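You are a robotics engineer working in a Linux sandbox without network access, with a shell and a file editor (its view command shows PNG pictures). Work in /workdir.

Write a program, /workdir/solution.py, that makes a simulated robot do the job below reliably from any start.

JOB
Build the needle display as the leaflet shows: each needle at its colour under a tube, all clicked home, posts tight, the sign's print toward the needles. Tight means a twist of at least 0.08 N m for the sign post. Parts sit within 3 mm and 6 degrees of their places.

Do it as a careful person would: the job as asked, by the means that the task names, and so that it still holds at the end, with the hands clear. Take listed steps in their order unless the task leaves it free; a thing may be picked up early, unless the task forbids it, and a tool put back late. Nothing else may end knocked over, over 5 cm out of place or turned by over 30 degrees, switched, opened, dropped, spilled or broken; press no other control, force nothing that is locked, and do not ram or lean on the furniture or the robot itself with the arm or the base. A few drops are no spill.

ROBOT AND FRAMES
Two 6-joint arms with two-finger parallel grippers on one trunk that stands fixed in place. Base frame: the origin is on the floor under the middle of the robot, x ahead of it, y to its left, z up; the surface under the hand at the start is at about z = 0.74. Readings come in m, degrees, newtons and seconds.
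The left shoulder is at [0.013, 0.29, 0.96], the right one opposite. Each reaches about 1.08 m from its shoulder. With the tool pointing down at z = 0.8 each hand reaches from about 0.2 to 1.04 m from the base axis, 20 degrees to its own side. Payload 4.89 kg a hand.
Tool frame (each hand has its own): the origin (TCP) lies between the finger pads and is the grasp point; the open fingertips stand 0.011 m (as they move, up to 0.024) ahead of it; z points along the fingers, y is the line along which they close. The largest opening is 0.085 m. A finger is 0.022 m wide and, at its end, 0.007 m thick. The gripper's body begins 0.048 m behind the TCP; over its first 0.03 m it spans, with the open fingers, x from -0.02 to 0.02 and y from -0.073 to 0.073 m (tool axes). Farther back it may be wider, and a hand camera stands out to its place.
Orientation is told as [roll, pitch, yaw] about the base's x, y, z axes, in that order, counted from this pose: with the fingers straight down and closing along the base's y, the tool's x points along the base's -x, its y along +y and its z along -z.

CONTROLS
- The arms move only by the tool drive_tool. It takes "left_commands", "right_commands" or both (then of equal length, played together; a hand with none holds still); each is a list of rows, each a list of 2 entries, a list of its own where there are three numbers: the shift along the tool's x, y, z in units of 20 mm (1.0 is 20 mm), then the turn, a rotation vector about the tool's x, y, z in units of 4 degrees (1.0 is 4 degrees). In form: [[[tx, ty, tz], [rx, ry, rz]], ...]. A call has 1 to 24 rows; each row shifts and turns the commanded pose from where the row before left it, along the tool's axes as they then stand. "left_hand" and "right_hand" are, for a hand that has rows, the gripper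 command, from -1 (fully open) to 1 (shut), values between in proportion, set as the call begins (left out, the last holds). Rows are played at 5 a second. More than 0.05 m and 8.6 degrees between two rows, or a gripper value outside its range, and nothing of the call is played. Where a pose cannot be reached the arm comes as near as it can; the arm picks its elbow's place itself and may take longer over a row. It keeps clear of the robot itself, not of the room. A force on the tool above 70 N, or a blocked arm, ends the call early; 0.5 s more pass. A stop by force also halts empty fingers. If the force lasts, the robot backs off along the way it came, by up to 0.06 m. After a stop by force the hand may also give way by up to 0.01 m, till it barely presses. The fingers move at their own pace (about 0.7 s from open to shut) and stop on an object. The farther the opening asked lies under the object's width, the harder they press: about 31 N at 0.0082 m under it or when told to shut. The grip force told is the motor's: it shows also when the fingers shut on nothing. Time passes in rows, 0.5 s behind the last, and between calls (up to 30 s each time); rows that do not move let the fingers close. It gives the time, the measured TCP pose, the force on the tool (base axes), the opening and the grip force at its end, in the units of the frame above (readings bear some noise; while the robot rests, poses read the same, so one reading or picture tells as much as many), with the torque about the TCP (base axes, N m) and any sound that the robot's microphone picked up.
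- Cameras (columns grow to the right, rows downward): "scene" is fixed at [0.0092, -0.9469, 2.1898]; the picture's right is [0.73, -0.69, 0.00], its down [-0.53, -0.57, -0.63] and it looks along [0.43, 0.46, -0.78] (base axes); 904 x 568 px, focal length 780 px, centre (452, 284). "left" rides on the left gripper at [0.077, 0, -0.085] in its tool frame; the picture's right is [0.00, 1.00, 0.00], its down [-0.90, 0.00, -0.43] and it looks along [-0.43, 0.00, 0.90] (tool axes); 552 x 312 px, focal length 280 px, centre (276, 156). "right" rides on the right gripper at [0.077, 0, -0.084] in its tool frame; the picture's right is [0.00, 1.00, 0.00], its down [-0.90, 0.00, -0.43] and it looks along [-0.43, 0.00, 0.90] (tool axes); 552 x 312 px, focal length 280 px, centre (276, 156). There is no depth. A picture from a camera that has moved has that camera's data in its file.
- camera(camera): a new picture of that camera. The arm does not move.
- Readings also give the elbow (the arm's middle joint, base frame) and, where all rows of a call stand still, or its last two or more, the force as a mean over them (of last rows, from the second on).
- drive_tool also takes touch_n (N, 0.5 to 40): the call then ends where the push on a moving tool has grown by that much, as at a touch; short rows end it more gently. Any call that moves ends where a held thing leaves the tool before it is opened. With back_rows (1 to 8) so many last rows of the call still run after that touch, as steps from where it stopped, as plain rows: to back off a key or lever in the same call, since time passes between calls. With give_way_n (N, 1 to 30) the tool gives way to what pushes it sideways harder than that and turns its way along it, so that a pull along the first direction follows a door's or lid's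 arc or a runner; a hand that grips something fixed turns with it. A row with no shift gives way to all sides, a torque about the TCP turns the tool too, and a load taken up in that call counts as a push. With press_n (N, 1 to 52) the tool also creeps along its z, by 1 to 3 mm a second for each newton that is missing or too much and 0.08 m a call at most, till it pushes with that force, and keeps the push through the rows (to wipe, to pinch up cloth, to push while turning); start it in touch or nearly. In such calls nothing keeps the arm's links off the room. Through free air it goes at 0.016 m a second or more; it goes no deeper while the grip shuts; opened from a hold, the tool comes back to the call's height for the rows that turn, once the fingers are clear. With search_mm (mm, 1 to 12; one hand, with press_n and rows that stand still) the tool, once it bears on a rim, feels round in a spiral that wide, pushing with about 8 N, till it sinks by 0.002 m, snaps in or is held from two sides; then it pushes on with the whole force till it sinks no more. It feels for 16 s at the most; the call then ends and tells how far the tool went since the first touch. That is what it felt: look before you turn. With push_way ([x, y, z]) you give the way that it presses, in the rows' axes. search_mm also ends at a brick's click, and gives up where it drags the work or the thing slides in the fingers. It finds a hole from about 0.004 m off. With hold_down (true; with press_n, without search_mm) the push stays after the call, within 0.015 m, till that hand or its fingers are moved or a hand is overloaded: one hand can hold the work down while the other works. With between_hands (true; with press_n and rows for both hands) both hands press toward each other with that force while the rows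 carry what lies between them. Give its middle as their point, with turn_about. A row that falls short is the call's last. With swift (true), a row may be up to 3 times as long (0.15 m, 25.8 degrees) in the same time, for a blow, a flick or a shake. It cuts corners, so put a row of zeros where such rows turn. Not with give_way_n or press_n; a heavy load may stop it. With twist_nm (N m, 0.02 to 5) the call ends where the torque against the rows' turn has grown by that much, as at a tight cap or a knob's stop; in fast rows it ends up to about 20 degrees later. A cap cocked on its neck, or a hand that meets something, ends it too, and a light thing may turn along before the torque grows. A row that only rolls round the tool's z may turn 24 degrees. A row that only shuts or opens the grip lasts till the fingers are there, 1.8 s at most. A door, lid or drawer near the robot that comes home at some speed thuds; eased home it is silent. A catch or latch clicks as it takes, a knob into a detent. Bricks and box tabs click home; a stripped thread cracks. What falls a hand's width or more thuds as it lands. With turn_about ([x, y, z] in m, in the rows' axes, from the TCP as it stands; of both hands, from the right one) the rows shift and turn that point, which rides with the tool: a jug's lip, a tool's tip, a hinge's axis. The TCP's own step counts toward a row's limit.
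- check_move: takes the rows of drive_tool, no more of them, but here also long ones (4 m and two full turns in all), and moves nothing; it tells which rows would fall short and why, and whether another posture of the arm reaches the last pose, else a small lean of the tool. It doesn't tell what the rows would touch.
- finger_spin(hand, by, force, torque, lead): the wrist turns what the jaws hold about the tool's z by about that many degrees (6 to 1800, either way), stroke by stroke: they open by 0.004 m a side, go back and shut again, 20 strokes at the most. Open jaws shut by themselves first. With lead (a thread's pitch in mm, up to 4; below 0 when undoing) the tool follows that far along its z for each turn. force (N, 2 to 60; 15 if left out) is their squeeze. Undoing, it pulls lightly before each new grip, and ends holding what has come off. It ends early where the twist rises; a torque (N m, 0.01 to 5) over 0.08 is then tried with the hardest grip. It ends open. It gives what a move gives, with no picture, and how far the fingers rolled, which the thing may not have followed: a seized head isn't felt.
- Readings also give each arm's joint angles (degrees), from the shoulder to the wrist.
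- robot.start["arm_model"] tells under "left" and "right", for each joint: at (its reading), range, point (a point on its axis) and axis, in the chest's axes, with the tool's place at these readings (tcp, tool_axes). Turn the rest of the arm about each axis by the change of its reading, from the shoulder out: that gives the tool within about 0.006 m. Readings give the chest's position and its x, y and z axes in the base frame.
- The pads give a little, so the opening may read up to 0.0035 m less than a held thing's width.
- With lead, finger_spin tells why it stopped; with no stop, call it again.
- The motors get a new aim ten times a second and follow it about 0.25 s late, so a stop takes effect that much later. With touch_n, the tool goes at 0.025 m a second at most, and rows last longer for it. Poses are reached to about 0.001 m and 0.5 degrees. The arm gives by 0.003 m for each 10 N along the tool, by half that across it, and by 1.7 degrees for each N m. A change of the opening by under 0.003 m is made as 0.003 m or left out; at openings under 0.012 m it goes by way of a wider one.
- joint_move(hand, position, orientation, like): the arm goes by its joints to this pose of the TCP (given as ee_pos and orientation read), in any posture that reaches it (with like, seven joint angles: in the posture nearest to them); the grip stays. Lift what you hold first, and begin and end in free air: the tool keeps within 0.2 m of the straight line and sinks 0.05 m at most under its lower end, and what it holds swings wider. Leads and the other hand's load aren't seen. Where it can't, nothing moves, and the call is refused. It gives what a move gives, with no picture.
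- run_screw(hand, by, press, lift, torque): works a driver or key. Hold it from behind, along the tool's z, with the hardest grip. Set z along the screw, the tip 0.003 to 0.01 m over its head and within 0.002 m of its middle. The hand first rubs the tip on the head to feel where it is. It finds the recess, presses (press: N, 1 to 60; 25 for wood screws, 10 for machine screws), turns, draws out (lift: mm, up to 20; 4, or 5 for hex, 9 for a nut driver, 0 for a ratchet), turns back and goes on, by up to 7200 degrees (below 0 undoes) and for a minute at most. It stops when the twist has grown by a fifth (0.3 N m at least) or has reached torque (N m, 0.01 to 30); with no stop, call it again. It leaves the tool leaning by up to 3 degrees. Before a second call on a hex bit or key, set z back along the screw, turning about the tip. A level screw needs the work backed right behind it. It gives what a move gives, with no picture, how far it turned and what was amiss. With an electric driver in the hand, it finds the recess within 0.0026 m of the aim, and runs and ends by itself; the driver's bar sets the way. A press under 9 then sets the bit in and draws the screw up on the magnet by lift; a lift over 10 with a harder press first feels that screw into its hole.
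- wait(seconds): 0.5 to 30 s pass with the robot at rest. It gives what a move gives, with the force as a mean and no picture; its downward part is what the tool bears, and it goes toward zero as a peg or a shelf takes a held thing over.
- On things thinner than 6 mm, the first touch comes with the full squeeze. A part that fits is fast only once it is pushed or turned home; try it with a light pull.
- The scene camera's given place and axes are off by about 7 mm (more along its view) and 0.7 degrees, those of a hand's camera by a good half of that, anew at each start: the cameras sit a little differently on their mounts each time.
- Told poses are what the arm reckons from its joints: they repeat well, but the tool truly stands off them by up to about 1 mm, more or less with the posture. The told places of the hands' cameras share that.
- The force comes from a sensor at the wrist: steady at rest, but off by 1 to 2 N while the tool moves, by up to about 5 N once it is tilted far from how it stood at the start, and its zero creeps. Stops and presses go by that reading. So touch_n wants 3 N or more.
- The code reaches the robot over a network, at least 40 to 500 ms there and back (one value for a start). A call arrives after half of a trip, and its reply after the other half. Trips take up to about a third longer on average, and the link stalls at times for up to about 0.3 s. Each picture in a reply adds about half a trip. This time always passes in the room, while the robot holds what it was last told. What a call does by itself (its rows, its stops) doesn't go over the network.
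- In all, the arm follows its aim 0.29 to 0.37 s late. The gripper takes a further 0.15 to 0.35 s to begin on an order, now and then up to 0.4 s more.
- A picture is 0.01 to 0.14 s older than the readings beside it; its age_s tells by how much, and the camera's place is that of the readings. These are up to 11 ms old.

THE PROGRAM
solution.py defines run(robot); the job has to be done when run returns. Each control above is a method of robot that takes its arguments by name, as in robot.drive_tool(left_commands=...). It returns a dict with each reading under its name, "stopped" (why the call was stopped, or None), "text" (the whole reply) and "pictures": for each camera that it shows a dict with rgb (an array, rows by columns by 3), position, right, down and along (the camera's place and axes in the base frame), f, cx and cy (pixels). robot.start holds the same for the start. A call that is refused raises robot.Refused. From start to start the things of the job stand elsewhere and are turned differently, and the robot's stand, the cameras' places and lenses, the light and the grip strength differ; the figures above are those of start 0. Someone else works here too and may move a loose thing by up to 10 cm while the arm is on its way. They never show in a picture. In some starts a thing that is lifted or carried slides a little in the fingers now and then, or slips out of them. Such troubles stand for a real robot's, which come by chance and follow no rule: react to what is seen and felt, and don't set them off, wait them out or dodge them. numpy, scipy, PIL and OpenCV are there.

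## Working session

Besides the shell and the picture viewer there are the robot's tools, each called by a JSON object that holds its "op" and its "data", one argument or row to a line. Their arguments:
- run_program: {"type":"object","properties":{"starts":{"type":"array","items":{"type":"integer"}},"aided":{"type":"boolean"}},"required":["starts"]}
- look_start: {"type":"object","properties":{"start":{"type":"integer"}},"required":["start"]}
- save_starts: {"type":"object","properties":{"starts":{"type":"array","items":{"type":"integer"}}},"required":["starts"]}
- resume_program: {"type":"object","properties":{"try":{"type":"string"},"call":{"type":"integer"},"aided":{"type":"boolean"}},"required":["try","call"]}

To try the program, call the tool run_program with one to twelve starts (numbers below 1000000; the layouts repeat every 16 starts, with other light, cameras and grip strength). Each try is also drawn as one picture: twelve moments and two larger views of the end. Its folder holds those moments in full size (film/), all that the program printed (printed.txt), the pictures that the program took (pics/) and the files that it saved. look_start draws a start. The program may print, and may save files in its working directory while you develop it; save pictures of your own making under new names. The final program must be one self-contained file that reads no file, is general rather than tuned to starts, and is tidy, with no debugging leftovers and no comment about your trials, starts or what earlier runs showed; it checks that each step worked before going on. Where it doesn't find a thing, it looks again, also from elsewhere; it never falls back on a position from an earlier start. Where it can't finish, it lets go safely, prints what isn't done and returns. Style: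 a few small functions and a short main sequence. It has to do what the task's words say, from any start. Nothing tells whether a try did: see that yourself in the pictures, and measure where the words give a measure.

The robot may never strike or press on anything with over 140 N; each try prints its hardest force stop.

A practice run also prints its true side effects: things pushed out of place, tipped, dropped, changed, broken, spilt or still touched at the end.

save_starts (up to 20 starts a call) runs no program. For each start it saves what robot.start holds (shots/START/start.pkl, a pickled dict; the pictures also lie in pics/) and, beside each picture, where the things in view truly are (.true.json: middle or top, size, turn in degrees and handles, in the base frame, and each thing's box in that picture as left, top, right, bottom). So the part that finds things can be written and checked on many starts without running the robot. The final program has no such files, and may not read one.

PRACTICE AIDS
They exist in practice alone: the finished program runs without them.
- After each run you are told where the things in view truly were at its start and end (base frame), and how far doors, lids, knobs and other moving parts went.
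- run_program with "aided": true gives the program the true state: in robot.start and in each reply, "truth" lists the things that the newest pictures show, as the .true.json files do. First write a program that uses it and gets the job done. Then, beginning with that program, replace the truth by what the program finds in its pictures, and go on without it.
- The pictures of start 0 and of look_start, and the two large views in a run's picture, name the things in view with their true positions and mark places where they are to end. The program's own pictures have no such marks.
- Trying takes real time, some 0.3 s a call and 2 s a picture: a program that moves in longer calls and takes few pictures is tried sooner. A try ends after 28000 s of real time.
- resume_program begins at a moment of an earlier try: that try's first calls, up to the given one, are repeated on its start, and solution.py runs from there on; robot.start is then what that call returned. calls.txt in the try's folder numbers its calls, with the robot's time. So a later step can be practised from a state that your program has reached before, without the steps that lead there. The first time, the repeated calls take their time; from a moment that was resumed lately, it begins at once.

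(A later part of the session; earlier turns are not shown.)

```bash
cd /workdir && cat src/f_find.py src/g_bench.py
```

```text
# ---------------------------------------------------------------- finding the things

CELL = 0.0025
GRID = np.stack([*np.mgrid[0.45:1.2:CELL, -0.8:0.8:CELL], np.full((300, 640), TABLE + 0.012)], -1)
AIMS = np.array([turn('yz', [90, yaw]) for yaw in range(0, 360, 10)])
LEAST_SCORE = {'tube': 0.36, 'post': 0.24, 'sign': 0.42, **dict.fromkeys(COLOURS, 0.2)}


def best_views(views, point, count=4):
    near = sorted((view for view in views if view.shows(point)), key=lambda view: np.linalg.norm(view.eye - point))
    return near[:count]


def foot_heights(kind):
    """The heights at which a needle, tube or post can stand; the last is that on its board."""
    return TABLE + np.array([0.005] if kind == 'post' else [0, 0.012])


def rest(rod):
    """Sets a rod that stands, or lies level, exactly onto the nearest surface; tells if it did."""
    foot, axis = rod.pose[:3, 3], rod.pose[:3, 2]
    if rod.standing:
        heights, axis = foot_heights(rod.kind), UP
    elif abs(axis[2]) < 0.08:
        heights, axis = TABLE + np.array([0, 0.012, 0.025]) + rod.shape.radius, axis * [1, 1, 0]
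    else:
        return False
    misses = np.abs(heights - (foot[2] if rod.standing else rod.anchor[2]) + 0.001)
    if misses.min() < 0.006:
        rod.pose = along([*foot[:2], heights[misses.argmin()]], axis)
    return misses.min() < 0.006


def slide(thing, views, axis, reach, slack):
    """Moves a thing along one of its axes to where it fits the views best."""
    poses = [thing.pose @ shift(step * np.eye(3)[axis]) for step in np.arange(-reach, reach + 1e-6, slack)]
    fits = scores(thing.shape, poses, views, slack)
    thing.pose, thing.score = poses[fits.argmax()], fits.max()


def fit_rod(rod, views):
    refine(rod, views, [0.002] * 3 + [0 if rod.standing else 5] * 3)
    if rest(rod):
        refine(rod, views, [0.001, 0.001, 0, 0, 0, 0 if rod.standing else 1], 8)
    rod.pose = along(rod.pose[:3, 3], rod.pose[:3, 2])
    return rod


def guesses_at(kind, spot, views):
    """The likeliest ways for a needle, tube or post to stand or lie with its anchor near a spot."""
    shape, views = SHAPES[kind], best_views(views, spot, 3)
    guesses = [along([*spot[:2], height], UP) for height in foot_heights(kind)
               if abs(height + shape.anchor - spot[2]) < shape.half_length + 0.006]
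    if spot[2] < TABLE + 0.055:
        aims = shift(spot) @ AIMS @ shift(-shape.anchor * UP)
        fits = scores(shape, aims, views, 0.004)
        peaks = np.flatnonzero(fits == ndimage.maximum_filter(fits, 5, mode='wrap'))
        guesses += list(aims[peaks[np.argsort(-fits[peaks])[:2]]])
    rods = [Thing(kind, pose) for pose in guesses]
    for rod in rods:
        slide(rod, views, 2, 0 if rod.standing else shape.half_length, 0.003)
    return rods


def guesses_on(kind, board, views):
    """The likeliest places for a needle, tube or post to stand on a board."""
    shape, views, rods = SHAPES[kind], best_views(views, board.anchor), []
    feet = GRID[board.distance(GRID) < -0.0009] * [1, 1, 0] + foot_heights(kind)[-1] * UP
    alike = sum(np.nan_to_num(view.sample(view.likeness(shape.paint), feet + shape.anchor * UP)) for view in views)
    poses = np.array([shift(foot) for foot in feet[np.argsort(-alike)[:200]]])
    for fit, pose in sorted(zip(scores(shape, poses, views, 0.003), poses), key=lambda guess: -guess[0]):
        if all(np.linalg.norm(rod.pose - pose) > 0.02 for rod in rods):
            rods.append(Thing(kind, pose, score=fit))
    return rods


def right_colour(rod, views):
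    tints = [[view.sample(view.tint[..., k], rod.anchor[None])[0] for k in range(2)]
             for view in best_views(views, rod.anchor)]
    tint = np.median(tints or [[0, 0]], 0)
    return rod.kind == min(COLOURS + ['red', 'board'], key=lambda name: np.linalg.norm(tint - PAINTS[name][:2]))


def find_rods(views, kind, count, others):
    """Up to so many things of a kind that the views show, and that don't run into the others."""
    shape, found = SHAPES[kind], []
    solid = [other for other in others if other.kind != 'studs']

    def free(points, gap):
        return np.min([other.distance(points) for other in solid + found], 0) > gap

    places = spots(views, shape.paint, shape.radius)
    guesses = [rod for spot in places[free(places, 0.003)][:2 * count + 4] for rod in guesses_at(kind, spot, views)]
    guesses += [rod for board in others if board.kind == 'board' for rod in guesses_on(kind, board, views)]
    guesses = sorted(guesses, key=lambda rod: -rod.score)[:3 * count + 3]
    rods = [fit_rod(rod, best_views(views, rod.anchor)) for rod in guesses if rod.score > LEAST_SCORE[kind] / 3]
    for rod in sorted(rods, key=lambda rod: -rod.score * (1.5 if rod.standing and kind != 'tube' else 1)):
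        spine = apply(rod.pose, np.linspace(0.015, shape.length - 0.005, 12)[:, None] * UP)
        if rod.score > LEAST_SCORE[kind] and free(spine, 0.25 * shape.radius).all() and (
                kind not in COLOURS or right_colour(rod, views)):
            found.append(rod)
    return found[:count]


def from_above(views):
    """The mean tint that the views show at each place of the table; nan where fewer than two show it."""
    total, count = np.zeros(GRID.shape), np.zeros(GRID.shape)
    for view in views:
        near = np.linalg.norm(GRID - view.eye, axis=-1) < 0.55
        tint = np.stack([view.sample(view.tint[..., k], GRID[near]) for k in range(3)], -1)
        total[near] += np.nan_to_num(tint)
        count[near] += np.isfinite(tint)
    return total / np.where(count < 2, np.nan, count)


def patches(plan, paint, least_area):
    """The places that make up each large patch of a paint in the view from above."""
    labels, count = ndimage.label(ndimage.binary_opening(likeness(plan, paint) > 0.4))
    found = [GRID[labels == k + 1] for k in range(count)]
    return [np.float32(places[:, :2]) for places in found if len(places) * CELL ** 2 > least_area]


def find_boards(plan):
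    boards = []
    for places in patches(plan, 'board', 0.0015):
        middle, size, angle = cv2.minAreaRect(places)
        pose, half = shift(*middle, TABLE) @ turn('z', angle), np.array(size) / 2
        boards.append(Thing('board', pose, Shape((None, 0, 0.013, *half))))
        if half.min() > 0.04:
            boards.append(Thing('studs', pose, Shape((None, 0, 0.019, *half - 0.013))))
    return boards


def fit_sign(sign, views):
    for scale in (1, 0.5, 0.2):
        refine(sign, views, scale * np.array([0.003, 0.003, 0, 0, 0, 0.8]))
        slide(sign, views, 1, scale * 0.05, scale * 0.002)
    front, back = np.nan_to_num([print_share(sign, side, views) for side in (-1, 1)], nan=0.45)
    if back > front:
        sign.pose = sign.pose @ turn('z', 180)
    return sign


def find_sign(plan, views):
    """The sign, upright or on its side, as a list of one or none."""
    found = []
    for places in patches(plan, 'red', 0.003):
        dx, dy, x, y = cv2.fitLine(places, cv2.DIST_L1, 0, 1e-5, 1e-4)[:, 0]
        middle = shift(x, y, TABLE) @ turn('z', np.degrees(np.arctan2(-dx, dy)))
        for stance in (np.eye(4), shift(-0.017, 0, 0.01) @ turn('y', 90)):
            found.append(fit_sign(Thing('sign', middle @ stance), best_views(views, middle[:3, 3], 6)))
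    return [sign for sign in sorted(found, key=lambda sign: -sign.score)[:1] if sign.score > LEAST_SCORE['sign']]


def print_share(sign, side, views):
    """The share of a face of the sign that is not red; nan if no view faces it."""
    points = apply(sign.pose, [[0.01 * side, y, z] for y in np.arange(-0.12, 0.12, 0.002) for z in (0.014, 0.017, 0.02)])
    facing = [view for view in views if side * unit(view.eye - sign.anchor) @ sign.pose[:3, 0] > 0.25]
    values = np.concatenate([[np.nan]] + [view.sample(view.likeness('red'), points) for view in facing])
    return np.mean(values[np.isfinite(values)] < 0.35) if np.isfinite(values).sum() > 150 else np.nan


def find_leaflet(plan):
    """The leaflet, from its lower edge: the longest straight step from grey to white."""
    light, best = np.float32(np.where(plan[..., 2] > -0.3, plan[..., 2] + 3 * plan[..., 0], np.nan)), (0,)
    for yaw in range(-40, 41):
        matrix = cv2.getRotationMatrix2D((320, 220), -yaw, 1)
        turned = cv2.warpAffine(light, matrix, light.shape[::-1], borderValue=np.nan)
        step = np.nan_to_num(np.roll(turned, -3, 0) - np.roll(turned, 3, 0)).clip(-0.2, 0.2)
        edge = cv2.blur(step, (int(0.42 / CELL), 1), borderType=cv2.BORDER_CONSTANT)
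        row, column = np.unravel_index(edge.argmax(), edge.shape)
        best = max(best, (edge.max(), yaw, *cv2.invertAffineTransform(matrix) @ [column, row, 1]))
    _, yaw, column, row = best
    foot = shift(*GRID[0, 0, :2] + CELL * np.array([row, column]), TABLE) @ turn('z', yaw)
    return Thing('leaflet', foot @ turn('y', 18) @ shift(0.02, 0, 0))


# ---------------------------------------------------------------- moving among the things

PARK = shift(0.42, -0.62, 1.05) @ DOWN      # of the right arm
DETOURS = sorted(itertools.product((0, 3, 6, 10, 15, 22), (0, 15, 35)), key=lambda way: 3 * way[0] + way[1])


class Bench:
    """The two arms and what is known about the things on the table."""

    def __init__(self, robot):
        self.arms = [Arm(robot, 'left'), Arm(robot, 'right')]
        self.base = None
        self.bare = None            # the places where the table is seen to be bare
        self.fixtures, self.loose = [], []
        self.fitted = []            # the kinds and seats of the parts on the base

    def things(self, but=None):
        parts = [('base', shift(0.036, 0, 0))] + [('collar', seat) for seat in COLLARS.values()] + self.fitted
        built = [] if self.base is None else [Thing(kind, self.base @ seat) for kind, seat in parts]
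        around = [thing for thing in self.fixtures if thing.kind != 'studs' or not (but and but.standing)]
        return built + around + [thing for thing in self.loose if thing is not but]

    def arms_for(self, point):
        """Both arms, the nearer one first."""
        return self.arms if point[1] > 0 else self.arms[::-1]


def room(arm, postures, opening, things, held=None):
    """The least gap between the things and an arm, with what it holds, over these postures."""
    if any(angles is None for angles in postures):
        return -np.inf
    hand, spheres = hand_spheres(opening), []
    if held:
        hand = np.vstack([hand, np.pad(apply(held.pose, held.shape.points), [(0, 0), (0, 1)])])
    for tool, links in map(arm.skeleton, postures):
        links = np.vstack([np.linspace(*links[:2], 6), links[2:]])
        spheres += [np.c_[apply(tool, hand[:, :3]), hand[:, 3]], np.c_[links, np.full(len(links), 0.062)]]
    *centres, radii = np.concatenate(spheres).T
    centres = np.transpose(centres)
    return (np.min([centres[:, 2] - TABLE] + [thing.distance(centres) for thing in things], 0) - radii).min()


def route(arm, goal, opening, things):
    """Tool poses that lead to a goal by the joints, with the arm raised and folded as far as the things ask."""
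    start, end = arm.angles, arm.joints(goal)
    if end is None:
        raise Trouble('a pose is out of reach')
    need = room(arm, [start, end], opening, things, arm.held)
    for lift, fold in DETOURS:
        detour = np.array([0, -lift - fold / 2, fold, fold / 2 - lift, 0, 0])
        count = int(((np.abs(end - start) + 3 * np.abs(detour)) / [2.5, 2.5, 4, 6, 6, 6]).max()) + 2
        t = np.linspace(0, np.pi, count + 1)[1:, None]
        way = (start + (end - start) * (1 - np.cos(t)) / 2 + detour * np.sin(t)).clip(JOINT_LOW - 4, JOINT_HIGH + 4)
        if room(arm, way, opening, things, arm.held) > min(0.02, need - 0.2 * abs(need)):
            poses = [arm.skeleton(angles)[0] for angles in way]
            return [pose for a, b in zip([arm.pose] + poses, poses) for pose in line(a, b, 0.048, 8.4)]
    raise Trouble('no free way for the arm')


def park(bench, arm):
    place = arm.mirror @ PARK @ arm.mirror
    if apart(arm.pose, place)[0] > 0.02:
        arm.drive(route(arm, place, arm.opening, bench.things()))


def travel(bench, arm, goal, opening=None):
    """Takes an arm through free air to a pose, once the other arm is out of the way."""
    park(bench, next(other for other in bench.arms if other is not arm))
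    reply = arm.drive(route(arm, goal, max(arm.opening, opening or 0), bench.things()), opening)
    if reply['stopped'] or apart(arm.pose, goal)[0] > 0.005:
        raise Trouble('the arm did not get through: %s' % reply['stopped'])


def gaze(point, distance, heading, lean):
    """The tool pose from which the hand's camera sees a point clear of the fingers."""
    ray = apply(turn('y', -18), distance * UP)
    return shift(point) @ turn('yz', [-lean, heading]) @ DOWN @ shift(-ray - [0.077, 0, -0.085])


def look_at(bench, arm, point, distance, heading=0, lean=5):
    """A view of a point from about this distance, heading and lean, or from as near to them as the arm gets."""
    changes = itertools.product((0, 0.04, 0.08), (0, 20, -20, 45, -45, 90, -90), (0, 10, 20, 30))
    for farther, aside, flatter in sorted(changes, key=lambda c: 400 * c[0] + abs(c[1]) + c[2]):
        pose = gaze(point, distance + farther, heading + aside, lean + flatter)
        if room(arm, [arm.joints(pose)], arm.opening, bench.things(), arm.held) > 0.025:
            travel(bench, arm, pose)
            return arm.look()
    raise Trouble('no way to look at a place')


# ---------------------------------------------------------------- looking round

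def sweep(bench, arm, heading):
    """Views of an arm's half of the table."""
    arm.grip(FULL_OPENING)
    side = 1 if arm.side == 'left' else -1
    rows = [(0.64, 5, 1), (0.78, 5, -1), (0.92, 20, 1)]
    return [look_at(bench, arm, [x, side * y, TABLE], 0.31, heading, lean)
            for x, lean, order in rows for y in (0.48, 0.26, 0.04)[::order]]


def best_base(views):
    view, labels = max(((view, find_labels(view)) for view in views), key=lambda sighting: len(sighting[1]))
    if len(labels) < 3:
        raise Trouble('the labels on the base are not in view')
    return rough_base(view, labels)


def learn_camera(bench, arm, views):
    """Finds out how the hand's camera sits, from these views and more of the base's labels."""
    point = apply(best_base(views), [0, 0.06 if arm.side == 'left' else -0.06, 0])
    views += [look_at(bench, arm, point, 0.22, heading, lean) for heading, lean in ((-90, 0), (0, 25), (90, 0))]
    arm.camera_error = calibrate(views)[0]
    for view in views:
        view.correct(arm.camera_error)


def survey(bench, heading=0):
    """Looks over the whole table and finds all things on it anew."""
    views = []
    for arm in bench.arms[::-1]:
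        seen = sweep(bench, arm, heading)
        if not arm.camera_error.any():
            learn_camera(bench, arm, seen)
        views += seen
    plan = from_above(views)
    bench.base = best_base(views)
    bench.bare = (np.abs(plan) < [0.08, 0.08, 0.35]).all(-1)
    bench.fixtures, bench.loose = [find_leaflet(plan)] + find_boards(plan), []
    wanted = [kind for kind, _ in SEATS]
    for kind, _ in bench.fitted:
        wanted.remove(kind)
    for kind in ['sign', 'tube', 'post'] + COLOURS[::-1]:
        if kind in wanted:
            bench.loose += (find_sign(plan, views) if kind == 'sign' else
                            find_rods(views, kind, wanted.count(kind), bench.things()))
```

```bash
cd /workdir && cat src/h_pick.py src/i_job.py
```

```text
# ---------------------------------------------------------------- planning a grasp

ROOMY, TIGHT = 0.008, -0.002
EASY_POSTURE = np.array([0, 30, 75, 105, 90, 0])

# How a part is handled: the height of the fingertips on it when it stands and when it lies,
# and the height from which the hand comes straight down.
Handling = collections.namedtuple('Handling', 'standing lying rise')
HANDLING = {'tube': Handling(0.053, 0.042, 0.075), 'post': Handling(0.08, 0.08, 0.055),
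            'sign': Handling(0.02, None, 0.035), **{colour: Handling(0.008, 0.013, 0.06) for colour in COLOURS}}

# A grasp is the tool's pose in the part's frame; the goal is where the part is to be let go.
Grasp = collections.namedtuple('Grasp', 'pose width')
Plan = collections.namedtuple('Plan', 'merit arm part grasp goal seats')


def grasp_on(part, height, lean, depth, corner=0, flip=0):
    """A grasp with the fingertips' middle, or a corner, at this height and that deep beyond the part's axis."""
    width = 2 * part.shape.radius
    return Grasp(shift(depth, 0, height) @ turn('y', -lean) @ DOWN
                 @ shift(0.011 * corner, 0, -tip_reach(width)) @ turn('z', flip), width)


def spun(grasp, angle):
    return grasp._replace(pose=turn('z', angle) @ grasp.pose)


def seating_grasps(part):
    """The grasps from which a part can go straight to its seat."""
    standing, lying, _ = HANDLING[part.kind]
    if part.kind == 'sign':
        return [spun(grasp_on(part, standing, lean, 0.005, 0, flip), side) for side in (90, -90)
                for lean, flip in ((10, 0), (25, 0), (10, 180), (25, 180), (35, 180), (45, 180))]
    if part.standing:
        return [grasp_on(part, standing, lean, 0.003) for lean in (15, 25, 35, 45)]
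    return [grasp_on(part, lying, lean, part.shape.radius - 0.0024, 1) for lean in (45, 38, 52)]


def carrying_grasps(part):
    """The grasps from above by which a lying part can be laid down elsewhere."""
    _, bottom, top, radius = max(part.shape.pieces, key=lambda piece: (piece[2] - piece[1]) * piece[3])
    deep = radius - 0.003
    styles = [(65, deep, 0), (90, deep, 0), (115, deep, 0), (90, 0.004, 0), (90, 0.0035, 20), (90, 0.0035, -20)]
    grasps = [spun(grasp_on(part, height + 0.011 * np.sign(90 - lean), lean, depth, np.sign(90 - lean), flip), roll)
              for height in np.linspace(bottom + 0.013, top - 0.015, 3)
              for lean, depth, roll in styles for flip in (0, 180)]
    if part.kind == 'tube':
        ends = grasp_on(part, part.shape.length / 2, 90, 0.005 + tip_reach(2 * radius) - tip_reach(part.shape.length))
        grasps += [Grasp(ends.pose @ turn('z', side), part.shape.length) for side in (90, -90)]
    return grasps


def access(arm, part_pose, kind, grasp, play, things):
    """How good a grasp is to come straight down to: the room on the way, less a little for an awkward posture."""
    pose, opening = part_pose @ grasp.pose, grasp.width + play
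    angles = arm.joints(pose)
    gap = room(arm, [angles], opening, things)
    if gap < TIGHT:
        return -np.inf
    way = [arm.joints(shift(0, 0, z) @ pose) for z in np.linspace(0.006, HANDLING[kind].rise + 0.004, 5)]
    gap = min(ROOMY, gap + 0.006 * (gap > 0.0005), room(arm, way, opening, things))
    return gap - 6e-6 * np.abs(angles - EASY_POSTURE).sum() if gap > TIGHT else -np.inf


WIDE, NARROW = 0.009, 0.006     # the play with which the fingers come down on a part, and leave it
SPINS = range(0, 360, 15)


def best(options):
    return max(options, key=lambda option: option[0], default=(-np.inf, None))


def direct_plans(bench, arm, parts, seat):
    """The ways for an arm to take one of these parts straight to the seat."""
    seat, goals = bench.base @ seat, {}
    for part in parts:
        things, spins = bench.things(part), [0] if part.kind == 'sign' else SPINS
        for k, grasp in enumerate(seating_grasps(part)):
            merit, angle = best((access(arm, part.pose, part.kind, spun(grasp, angle), WIDE, things), angle)
                                for angle in (spins if part.standing else [0]))
            if merit == -np.inf:
                continue
            if (part.standing, k) not in goals:
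                goals[part.standing, k] = best((access(arm, seat, part.kind, spun(grasp, end), NARROW, things), end)
                                               for end in spins)
            goal_merit, end = goals[part.standing, k]
            yield Plan(np.dot(sorted([merit, goal_merit]), [0.9, 0.1]), arm, part, spun(grasp, angle),
                       seat @ turn('z', end - angle), True)


def resting_places(bench, arm, part):
    """Poses on bare table in which a part can lie with room all round, and be taken from to its seat."""
    inland = ndimage.distance_transform_edt(ndimage.binary_closing(bench.bare, iterations=2)) * CELL
    points, things = GRID[::8, ::8][inland[::8, ::8] > 0.035], bench.things()
    gaps = np.min([thing.distance(points) for thing in things], 0)
    cost = np.linalg.norm(apply(arm.mirror, points) - [0.72, -0.25, TABLE], axis=1) - 12 * np.minimum(gaps, 0.075)
    poses = [shift(x, y, TABLE + part.shape.radius) @ turn('yz', [90, yaw]) @ shift(0, 0, -part.shape.length / 2)
             for x, y, _ in points[np.argsort(cost)[:12:4]] for yaw in range(0, 360, 30)]
    return [pose for pose in poses
            if min(thing.distance(apply(pose, part.shape.points)).min() for thing in things) > 0.008
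            and access(arm, pose, part.kind, seating_grasps(part)[0], WIDE, things) > 0.005]


def detour_plans(bench, arm, parts):
    """The ways for an arm to lay one of these parts down where it is easier to take."""
    lying = [part for part in parts if not part.standing and part.kind != 'sign']
    ways = [(access(arm, part.pose, part.kind, grasp, WIDE, bench.things(part)), part, grasp)
            for part in lying for grasp in carrying_grasps(part)]
    ways = sorted((way for way in ways if way[0] > -np.inf), key=lambda way: -way[0])[:6]
    places = resting_places(bench, arm, lying[0]) if ways else []
    for merit, part, grasp in ways:
        goal_merit, goal = best((access(arm, pose, part.kind, grasp, NARROW, bench.things(part)), pose)
                                for pose in places)
        yield Plan(min(merit, goal_merit) - 0.003, arm, part, grasp, goal, False)


def choose(bench, kind, seat):
    """The best plan for getting a part of this kind to its seat, or nearer to that."""
    parts = [part for part in bench.loose if part.kind == kind]
    if not parts:
        raise Trouble('it is not to be seen')
    near, far = bench.arms_for(np.mean([part.anchor for part in parts], 0))
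    plans = []
    for more in (direct_plans(bench, near, parts, seat), detour_plans(bench, near, parts),
                 direct_plans(bench, far, parts, seat), detour_plans(bench, far, parts)):
        plans += [plan for plan in more if plan.merit > -np.inf]
        if best(plans)[0] > 0.002:
            break
    if not plans:
        raise Trouble('the fingers cannot get at it')
    return best(plans)


# ---------------------------------------------------------------- picking up and putting down

def raised(pose, height):
    return shift(0, 0, height) @ pose


def feel_to(arm, pose, force=4):
    """Moves slowly until something is touched; gives the distance that was left."""
    for _ in range(2):
        if not arm.move(pose, 0.005, touch_n=force)['stopped'] or apart(arm.pose, pose)[0] < 0.012:
            break
    return apart(arm.pose, pose)[0]


def find_base(bench, arm, seat):
    """Measures the base's place anew from the labels by a seat; gives the view."""
    for distance, heading in ((0.2, 0), (0.3, 30), (0.36, -30)):
        point = apply(bench.base, [0.01, np.clip(seat[1, 3], -0.09, 0.09), 0])
        view = look_at(bench, arm, point, distance, heading, 10)
        labels = find_labels(view)
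        if len(labels) > 3:
            bench.base = rough_base(view, labels)
            return view
    raise Trouble('the base is not where it was')


def look_closely(bench, plan):
    """Fits the part's pose to a view from the side and to one from over the grasp."""
    arm, part, tool = plan.arm, plan.part, plan.part.pose @ plan.grasp.pose
    across = (tool if plan.grasp.width < 0.05 else part.pose)[:3, 1]
    heading = (np.degrees(np.arctan2(across[1], across[0])) + 90) % 180 - 90
    middle = apply(part.pose, part.shape.length / 2 * UP)
    views = [look_at(bench, arm, middle, 0.28 if part.kind == 'sign' else 0.2, heading, 20)]
    travel(bench, arm, raised(tool, HANDLING[part.kind].rise), plan.grasp.width + WIDE)
    views.append(arm.look())
    (fit_sign if part.kind == 'sign' else fit_rod)(part, views)
    if part.score < 0.9 * LEAST_SCORE[part.kind]:
        raise Trouble('it is not where it was')


def pick_up(bench, plan):
    arm, part = plan.arm, plan.part
    tool, rise = part.pose @ plan.grasp.pose, HANDLING[part.kind].rise
    arm.settle(raised(tool, rise))
    if feel_to(arm, tool) > 0.003:
        raise Trouble('the fingers met something on their way down')
    held = Thing(part.kind, inverse(arm.pose) @ part.pose)
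    arm.grip(0)
    if abs(arm.opening - plan.grasp.width) > 0.004:
        raise Trouble('the fingers did not get hold of it')
    held.pose[1, 3] = inverse(plan.grasp.pose)[1, 3]
    arm.held = held
    bench.loose.remove(part)
    arm.drive([raised(tool, z) for z in (0.003, 0.008, 0.016, 0.03, rise)])


def let_go(bench, arm):
    """Opens the fingers a little and leaves upwards."""
    rise = HANDLING[arm.held.kind].rise
    arm.held = None
    arm.grip(arm.opening + NARROW)
    arm.move(raised(arm.pose, rise), 0.015)


def lay_down(bench, arm, goal):
    tool, kind = goal @ inverse(arm.held.pose), arm.held.kind
    travel(bench, arm, raised(tool, HANDLING[kind].rise))
    feel_to(arm, raised(tool, -0.004), 3)
    bench.loose.append(Thing(kind, goal))
    let_go(bench, arm)


# ---------------------------------------------------------------- seating

def search(arm, force, width):
    """Presses the held part down, feeling round for the way in; tells if it clicked."""
    way = list(arm.pose[:3, :3].T @ -UP)
    return 'snap' in arm.drive([arm.pose] * 3, press_n=force, search_mm=width, push_way=way)['text']


def holds_fast(arm):
    start = arm.pose
    return bool(arm.move(raised(start, 0.005), 0.001, touch_n=4)['stopped'])


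def push_home(arm, tool):
    """Lowers the held part into its seat, where the tool has this pose."""
    kind = arm.held.kind
    arm.settle(raised(tool, HANDLING[kind].rise))
    feel_to(arm, raised(tool, -0.004))
    for force, width in ((20, 3), (28, 5)):
        height = arm.pose[2, 3] - tool[2, 3]
        if height > 0.02:
            break
        if kind in ('post', 'sign'):
            if height > 0.002:
                search(arm, 10, width)
            if arm.pose[2, 3] - tool[2, 3] < 0.002:
                return
        elif search(arm, force, width) or holds_fast(arm):
            return
    raise Trouble('it did not go into its seat')


def bring(bench, kind, seat):
    """Takes a part of this kind to its seat."""
    for _ in range(8):
        plan = choose(bench, kind, seat)
        before = plan.part.pose
        look_closely(bench, plan)
        if apart(before, plan.part.pose)[0] > 0.008 or apart(before, plan.part.pose)[1] > 10:
            continue
        pick_up(bench, plan)
        if not plan.seats:
            lay_down(bench, plan.arm, plan.goal)
            continue
        arm, goal = plan.arm, inverse(bench.base) @ plan.goal
        find_base(bench, arm, seat)
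        tool = bench.base @ goal @ inverse(arm.held.pose)
        travel(bench, arm, raised(tool, HANDLING[kind].rise))
        push_home(arm, tool)
        bench.fitted.append((kind, seat))
        return let_go(bench, arm)
    raise Trouble('it keeps moving')


# ---------------------------------------------------------------- tightening

PITCH, STROKE, TWIST = 0.001, 120, 0.15


def stroke(post, lean, start):
    """The tool poses of one clockwise stroke on a post."""
    grasp = grasp_on(post, 0.08, lean, 0.01 * np.sin(np.radians(lean)))
    return [post.pose @ shift(0, 0, -PITCH * angle / 360) @ spun(grasp, start - angle).pose
            for angle in range(0, STROKE + 1, 8)]


def best_stroke(bench, arm, post):
    things = [thing for thing in bench.things() if apart(thing.pose, post.pose)[0] > 0.01]
    for lean in (0, 10, 20, 30):
        ways = [stroke(post, lean, start) for start in range(-180, 180, 15)]
        for way in sorted(ways, key=lambda way: -way[len(way) // 2][0, 0] * -1):
            postures = [arm.joints(pose) for pose in way + [raised(way[0], HANDLING['post'].rise)]]
            if room(arm, postures, 0.016 + WIDE, things) > 0.004 and np.abs(np.diff(postures[:-1], axis=0)).max() < 20:
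                return way
    raise Trouble('there is no room to turn it')


def tighten(bench, seat):
    """Screws a post in, stroke by stroke, until it twice resists with the full twist."""
    arm = bench.arms_for(apply(bench.base, seat[:3, 3]))[0]
    find_base(bench, arm, seat)
    way = best_stroke(bench, arm, Thing('post', bench.base @ seat))
    travel(bench, arm, raised(way[0], HANDLING['post'].rise), 0.016 + WIDE)
    if feel_to(arm, way[0]) > 0.003:
        raise Trouble('the fingers met something on their way down')
    stops = 0
    for _ in range(30):
        arm.settle(way[0])
        arm.grip(0)
        if abs(arm.opening - 0.016) > 0.003:
            raise Trouble('it is not in its hole')
        stops = stops + 1 if arm.drive(way[1:], twist_nm=TWIST)['stopped'] else 0
        arm.grip(0.016 + NARROW)
        reached = np.argmin([apart(arm.pose, pose)[1] for pose in way])
        arm.drive(way[reached::-1])
        if stops == 2:
            arm.move(raised(arm.pose, HANDLING['post'].rise), 0.015)
            return
    raise Trouble('it does not get tight')


def run(robot):
    bench = Bench(robot)
    survey(bench)
    for kind, seat in SEATS:
        bring(bench, kind, seat)
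        if kind == 'post':
            tighten(bench, seat)
    for arm in bench.arms:
        park(bench, arm)
```

```bash
cd /workdir && cat exp/debug.py build.sh off.py
```

```text
# ======== DEBUG (not in the final file)
import pickle, time, re
LOG=open('log.txt','w'); SHOTS=[]; STATE={'n':0}
def say(*a): print(*a,file=LOG,flush=True)
def r_(v,k=1000,d=1): return str(np.round(np.asarray(v,float)*k,d).tolist()).replace(' ','')
_drive=Arm.drive
def drive(self,poses,opening=None,**o):
    STATE['n']+=(len(poses)+23)//24
    try: return _drive(self,poses,opening,**o)
    finally:
        r=self.reply; extra=[l for l in r['text'].split('\n') if not l.startswith(('left','right','chest','t:','stopped'))]
        st=(r['stopped'] or '').split(';')[0].replace('stopped in ','').replace('the force on the tool changed by as much as was asked','TOUCH').replace('it sank and bears again, or is held from two sides','SANK')
        if o or st or extra or opening is not None and len(poses)==1:
            say('   #%d'%STATE['n'],self.side[0],'t%.0f'%r['t'],{k:v for k,v in o.items() if k!='push_way'} or ('grip',opening),'off',r_(self.pose[:3,3]-poses[-1][:3,3]),'%.1fdeg'%apart(self.pose,poses[-1])[1],'F',r_(self.force,1),'T',r_(self.torque,1,2),'gap %.1f'%(self.opening*1000),re.sub(r' \(\w+ hand\)','',st),*[e.replace('tool went since the first touch','went') for e in extra])
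Arm.drive=drive
_look=Arm.look
def look(self):
    STATE['n']+=1; v=_look(self); p=self.shot['pictures'][self.side]; STATE['truth']=self.shot.get('truth') or []
    SHOTS.append(dict(n=STATE['n'],side=self.side,picture={k:p[k] for k in ('rgb','position','right','down','along','f','cx','cy')},pose=self.pose,opening=self.opening,truth=STATE['truth'],err=self.camera_error,grey=self.grey,held=self.held and (self.held.kind,self.held.pose),things=[(t.kind,t.pose,t.shape.pieces) for t in STATE['bench'].things()]))
    return v
Arm.look=look
def vs_truth(kind,pose):
    c=apply(pose,SHAPES[kind].length/2*UP); T=[t for t in STATE.get('truth',[]) if {'post':'sign post','sign':'header'}.get(kind,kind) in t['name']]
    if not T: return ''
    t=min(T,key=lambda t:np.linalg.norm(c-t['centre']))
    return 'err %s tilt %.0f/%s'%(r_(c-t['centre']),np.degrees(np.arccos(np.clip(pose[2,2],-1,1))),t['tilt']) if np.linalg.norm(c-t['centre'])<.03 else '(no truth)'
def wrap(name,before=None,after=None):
    f=globals()[name]
    def g(*a,**k):
        m=before and before(*a,**k)
        try: r=f(*a,**k)
        except Trouble as e: say('  !! #%d'%STATE['n'],name,e); raise
        if after: after(r,m,*a,**k)
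        return r
    globals()[name]=g
_init=Bench.__init__
def init(self,robot): _init(self,robot); STATE['bench']=self
Bench.__init__=init
wrap('survey',after=lambda r,m,b,*a:say('#%d survey'%STATE['n'],' '.join('%s%.0f'%(t.kind[:2],100*t.score) for t in b.loose),r_(b.base[:2,3])))
wrap('choose',after=lambda p,m,b,kind,seat:say('#%d'%STATE['n'],kind,'y=%.0f'%(1000*seat[1,3]),p.arm.side,'seat' if p.seats else 'DETOUR','from',r_(p.part.anchor,d=0),'stand' if p.part.standing else 'lie','lean %.0f w %.0f merit %.1f'%(np.degrees(np.arccos(-p.grasp.pose[2,2])),1000*p.grasp.width,1000*p.merit)))
wrap('look_closely',lambda b,p:p.part.pose,lambda r,m,b,p:say('  close %.2f'%p.part.score,'moved',r_(p.part.pose[:3,3]-m[:3,3]),'%.1fdeg'%apart(m,p.part.pose)[1],vs_truth(p.part.kind,p.part.pose)))
wrap('find_base',lambda b,a,s:b.base,lambda r,m,b,a,s:say('  base moved',r_((inverse(m)@b.base)[:2,3]),'yaw %.2f'%np.degrees(np.arctan2(b.base[1,0],b.base[0,0])),a.held and 'held '+vs_truth(a.held.kind,a.pose@a.held.pose)))
wrap('push_home',after=lambda r,m,a,tool:say('  home',r_(a.pose[:3,3]-tool[:3,3])))
wrap('best_stroke',after=lambda w,m,*a:say('  stroke lean %.0f'%np.degrees(np.arccos(-w[0][2,2]))))
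for _n in ('pick_up','lay_down','travel','tighten','look_at'): wrap(_n)
_run=run
def run(robot):
    t0=time.time()
    try: _run(robot)
    except Trouble as e: print('TROUBLE',e)
    finally:
        pickle.dump(SHOTS,open('shots.pkl','wb')); print('cpu %.0f'%time.process_time())
#!/bin/bash
# usage: ./build.sh [experiment.py]
cd /workdir; cat src/*.py $1 > solution.py; python3 -c "import ast;ast.parse(open('solution.py').read())" && wc -l solution.py
"""offline helpers"""
import pickle,json,glob,types,numpy as np,cv2
def raw_views(s,side):
    """all pictures of this arm in order: list of dict(rgb,position,...)"""
    out=[]
    for f in sorted(glob.glob(f'sv/{s}/pics/*_{side}.json'))[1:]:
        j=json.load(open(f)); j['rgb']=cv2.imread(f[:-5]+'.png')[...,::-1].copy(); out.append(j)
    return out
def truth(s): return pickle.load(open(f'sv/{s}/cal.pkl','rb'))['truth']
def all_truth(s):
    T=list(truth(s))
    for f in sorted(glob.glob(f'sv/{s}/[nt]*.pkl')):
        for t in pickle.load(open(f,'rb'))['truth'] or []:
            if not any(t['name']==u['name'] and np.linalg.norm(np.subtract(t['centre'],u['centre']))<.004 for u in T): T.append(t)
    return T
def load_src(g):
    for f in sorted(glob.glob('src/*.py')): exec(compile(open(f).read(),f,'exec'),g)
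def fake_arm(g,side,err=None): return types.SimpleNamespace(side=side,grey=None,opening=.085,camera_error=np.zeros(6) if err is None else err,pose=None)
def mkview(g,p,arm):
    T=np.eye(4); T[:3,:3]=np.stack([p['right'],p['down'],p['along']],1); T[:3,3]=p['position']
    C=np.eye(4); C[:3,:3]=np.array([[0,1,0],[-.9014,0,-.4329],[-.4329,0,.9014]]).T; C[:3,3]=[.077,0,-.085]
    arm.pose=T@np.linalg.inv(C); return g['View'](p,arm)
def views_of(g,s,side):
    err,base=pickle.load(open('sv/cal.pkl','rb'))[s,side]; arm=fake_arm(g,side,err)
    return [mkview(g,p,arm) for p in raw_views(s,side)],base
def draw(g,v,things,scale=2):
    im=cv2.resize(np.clip(v.rgb*170,0,255).astype(np.uint8)[...,::-1],None,fx=scale,fy=scale,interpolation=cv2.INTER_CUBIC)
    for t in things:
        e=g['apply'](np.linalg.inv(t.pose),v.eye)
        for paint,(p,st,a,b) in t.shape.rims:
            m=((p-e)*a).sum(1)*((p-e)*b).sum(1)<0
            for q,d in zip(p[m],st[m]):
                u=(v.pixels(g['apply'](t.pose,[q-d*.25,q+d*.25]))+.5)*scale-.5
                if np.abs(u).max()<4000: cv2.line(im,tuple(np.int32(u[0]*8)),tuple(np.int32(u[1]*8)),(0,255,0),1,cv2.LINE_AA,3)
    return im
def sheet(out,ims,cols):
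    while len(ims)%cols: ims.append(np.zeros_like(ims[0]))
    cv2.imwrite(out,np.vstack([np.hstack(ims[i:i+cols]) for i in range(0,len(ims),cols)]))
def survey_views(g,s):
    d=pickle.load(open(f'ns/{s}/survey.pkl','rb')); arms={k:fake_arm(g,k,e) for k,e in d['err'].items()}; V=[]
    for e in d['log'][:d['n']]:
        a=arms[e['side']]; a.pose=e['pose']; a.opening=e['opening']; V.append(g['View'](e['picture'],a))
    T=list(d['truth'])
    for e in d['log']:
        for t in e['truth'] or []:
            if not any(t['name']==u['name'] and np.linalg.norm(np.subtract(t['centre'],u['centre']))<.004 for u in T): T.append(t)
    return V,T
def shot_view(g,e):
    a=fake_arm(g,e['side'],e['err']); a.pose=e['pose']; a.opening=e['opening']; a.grey=e['grey']; v=g['View'](e['picture'],a)
    v.things=[g['Thing'](k,p,g['Shape'](*pc) if k in('board','studs') else None) for k,p,pc in e['things']]
    v.held=e['held'] and g['Thing'](e['held'][0],e['pose']@e['held'][1]); v.e=e; return v
```

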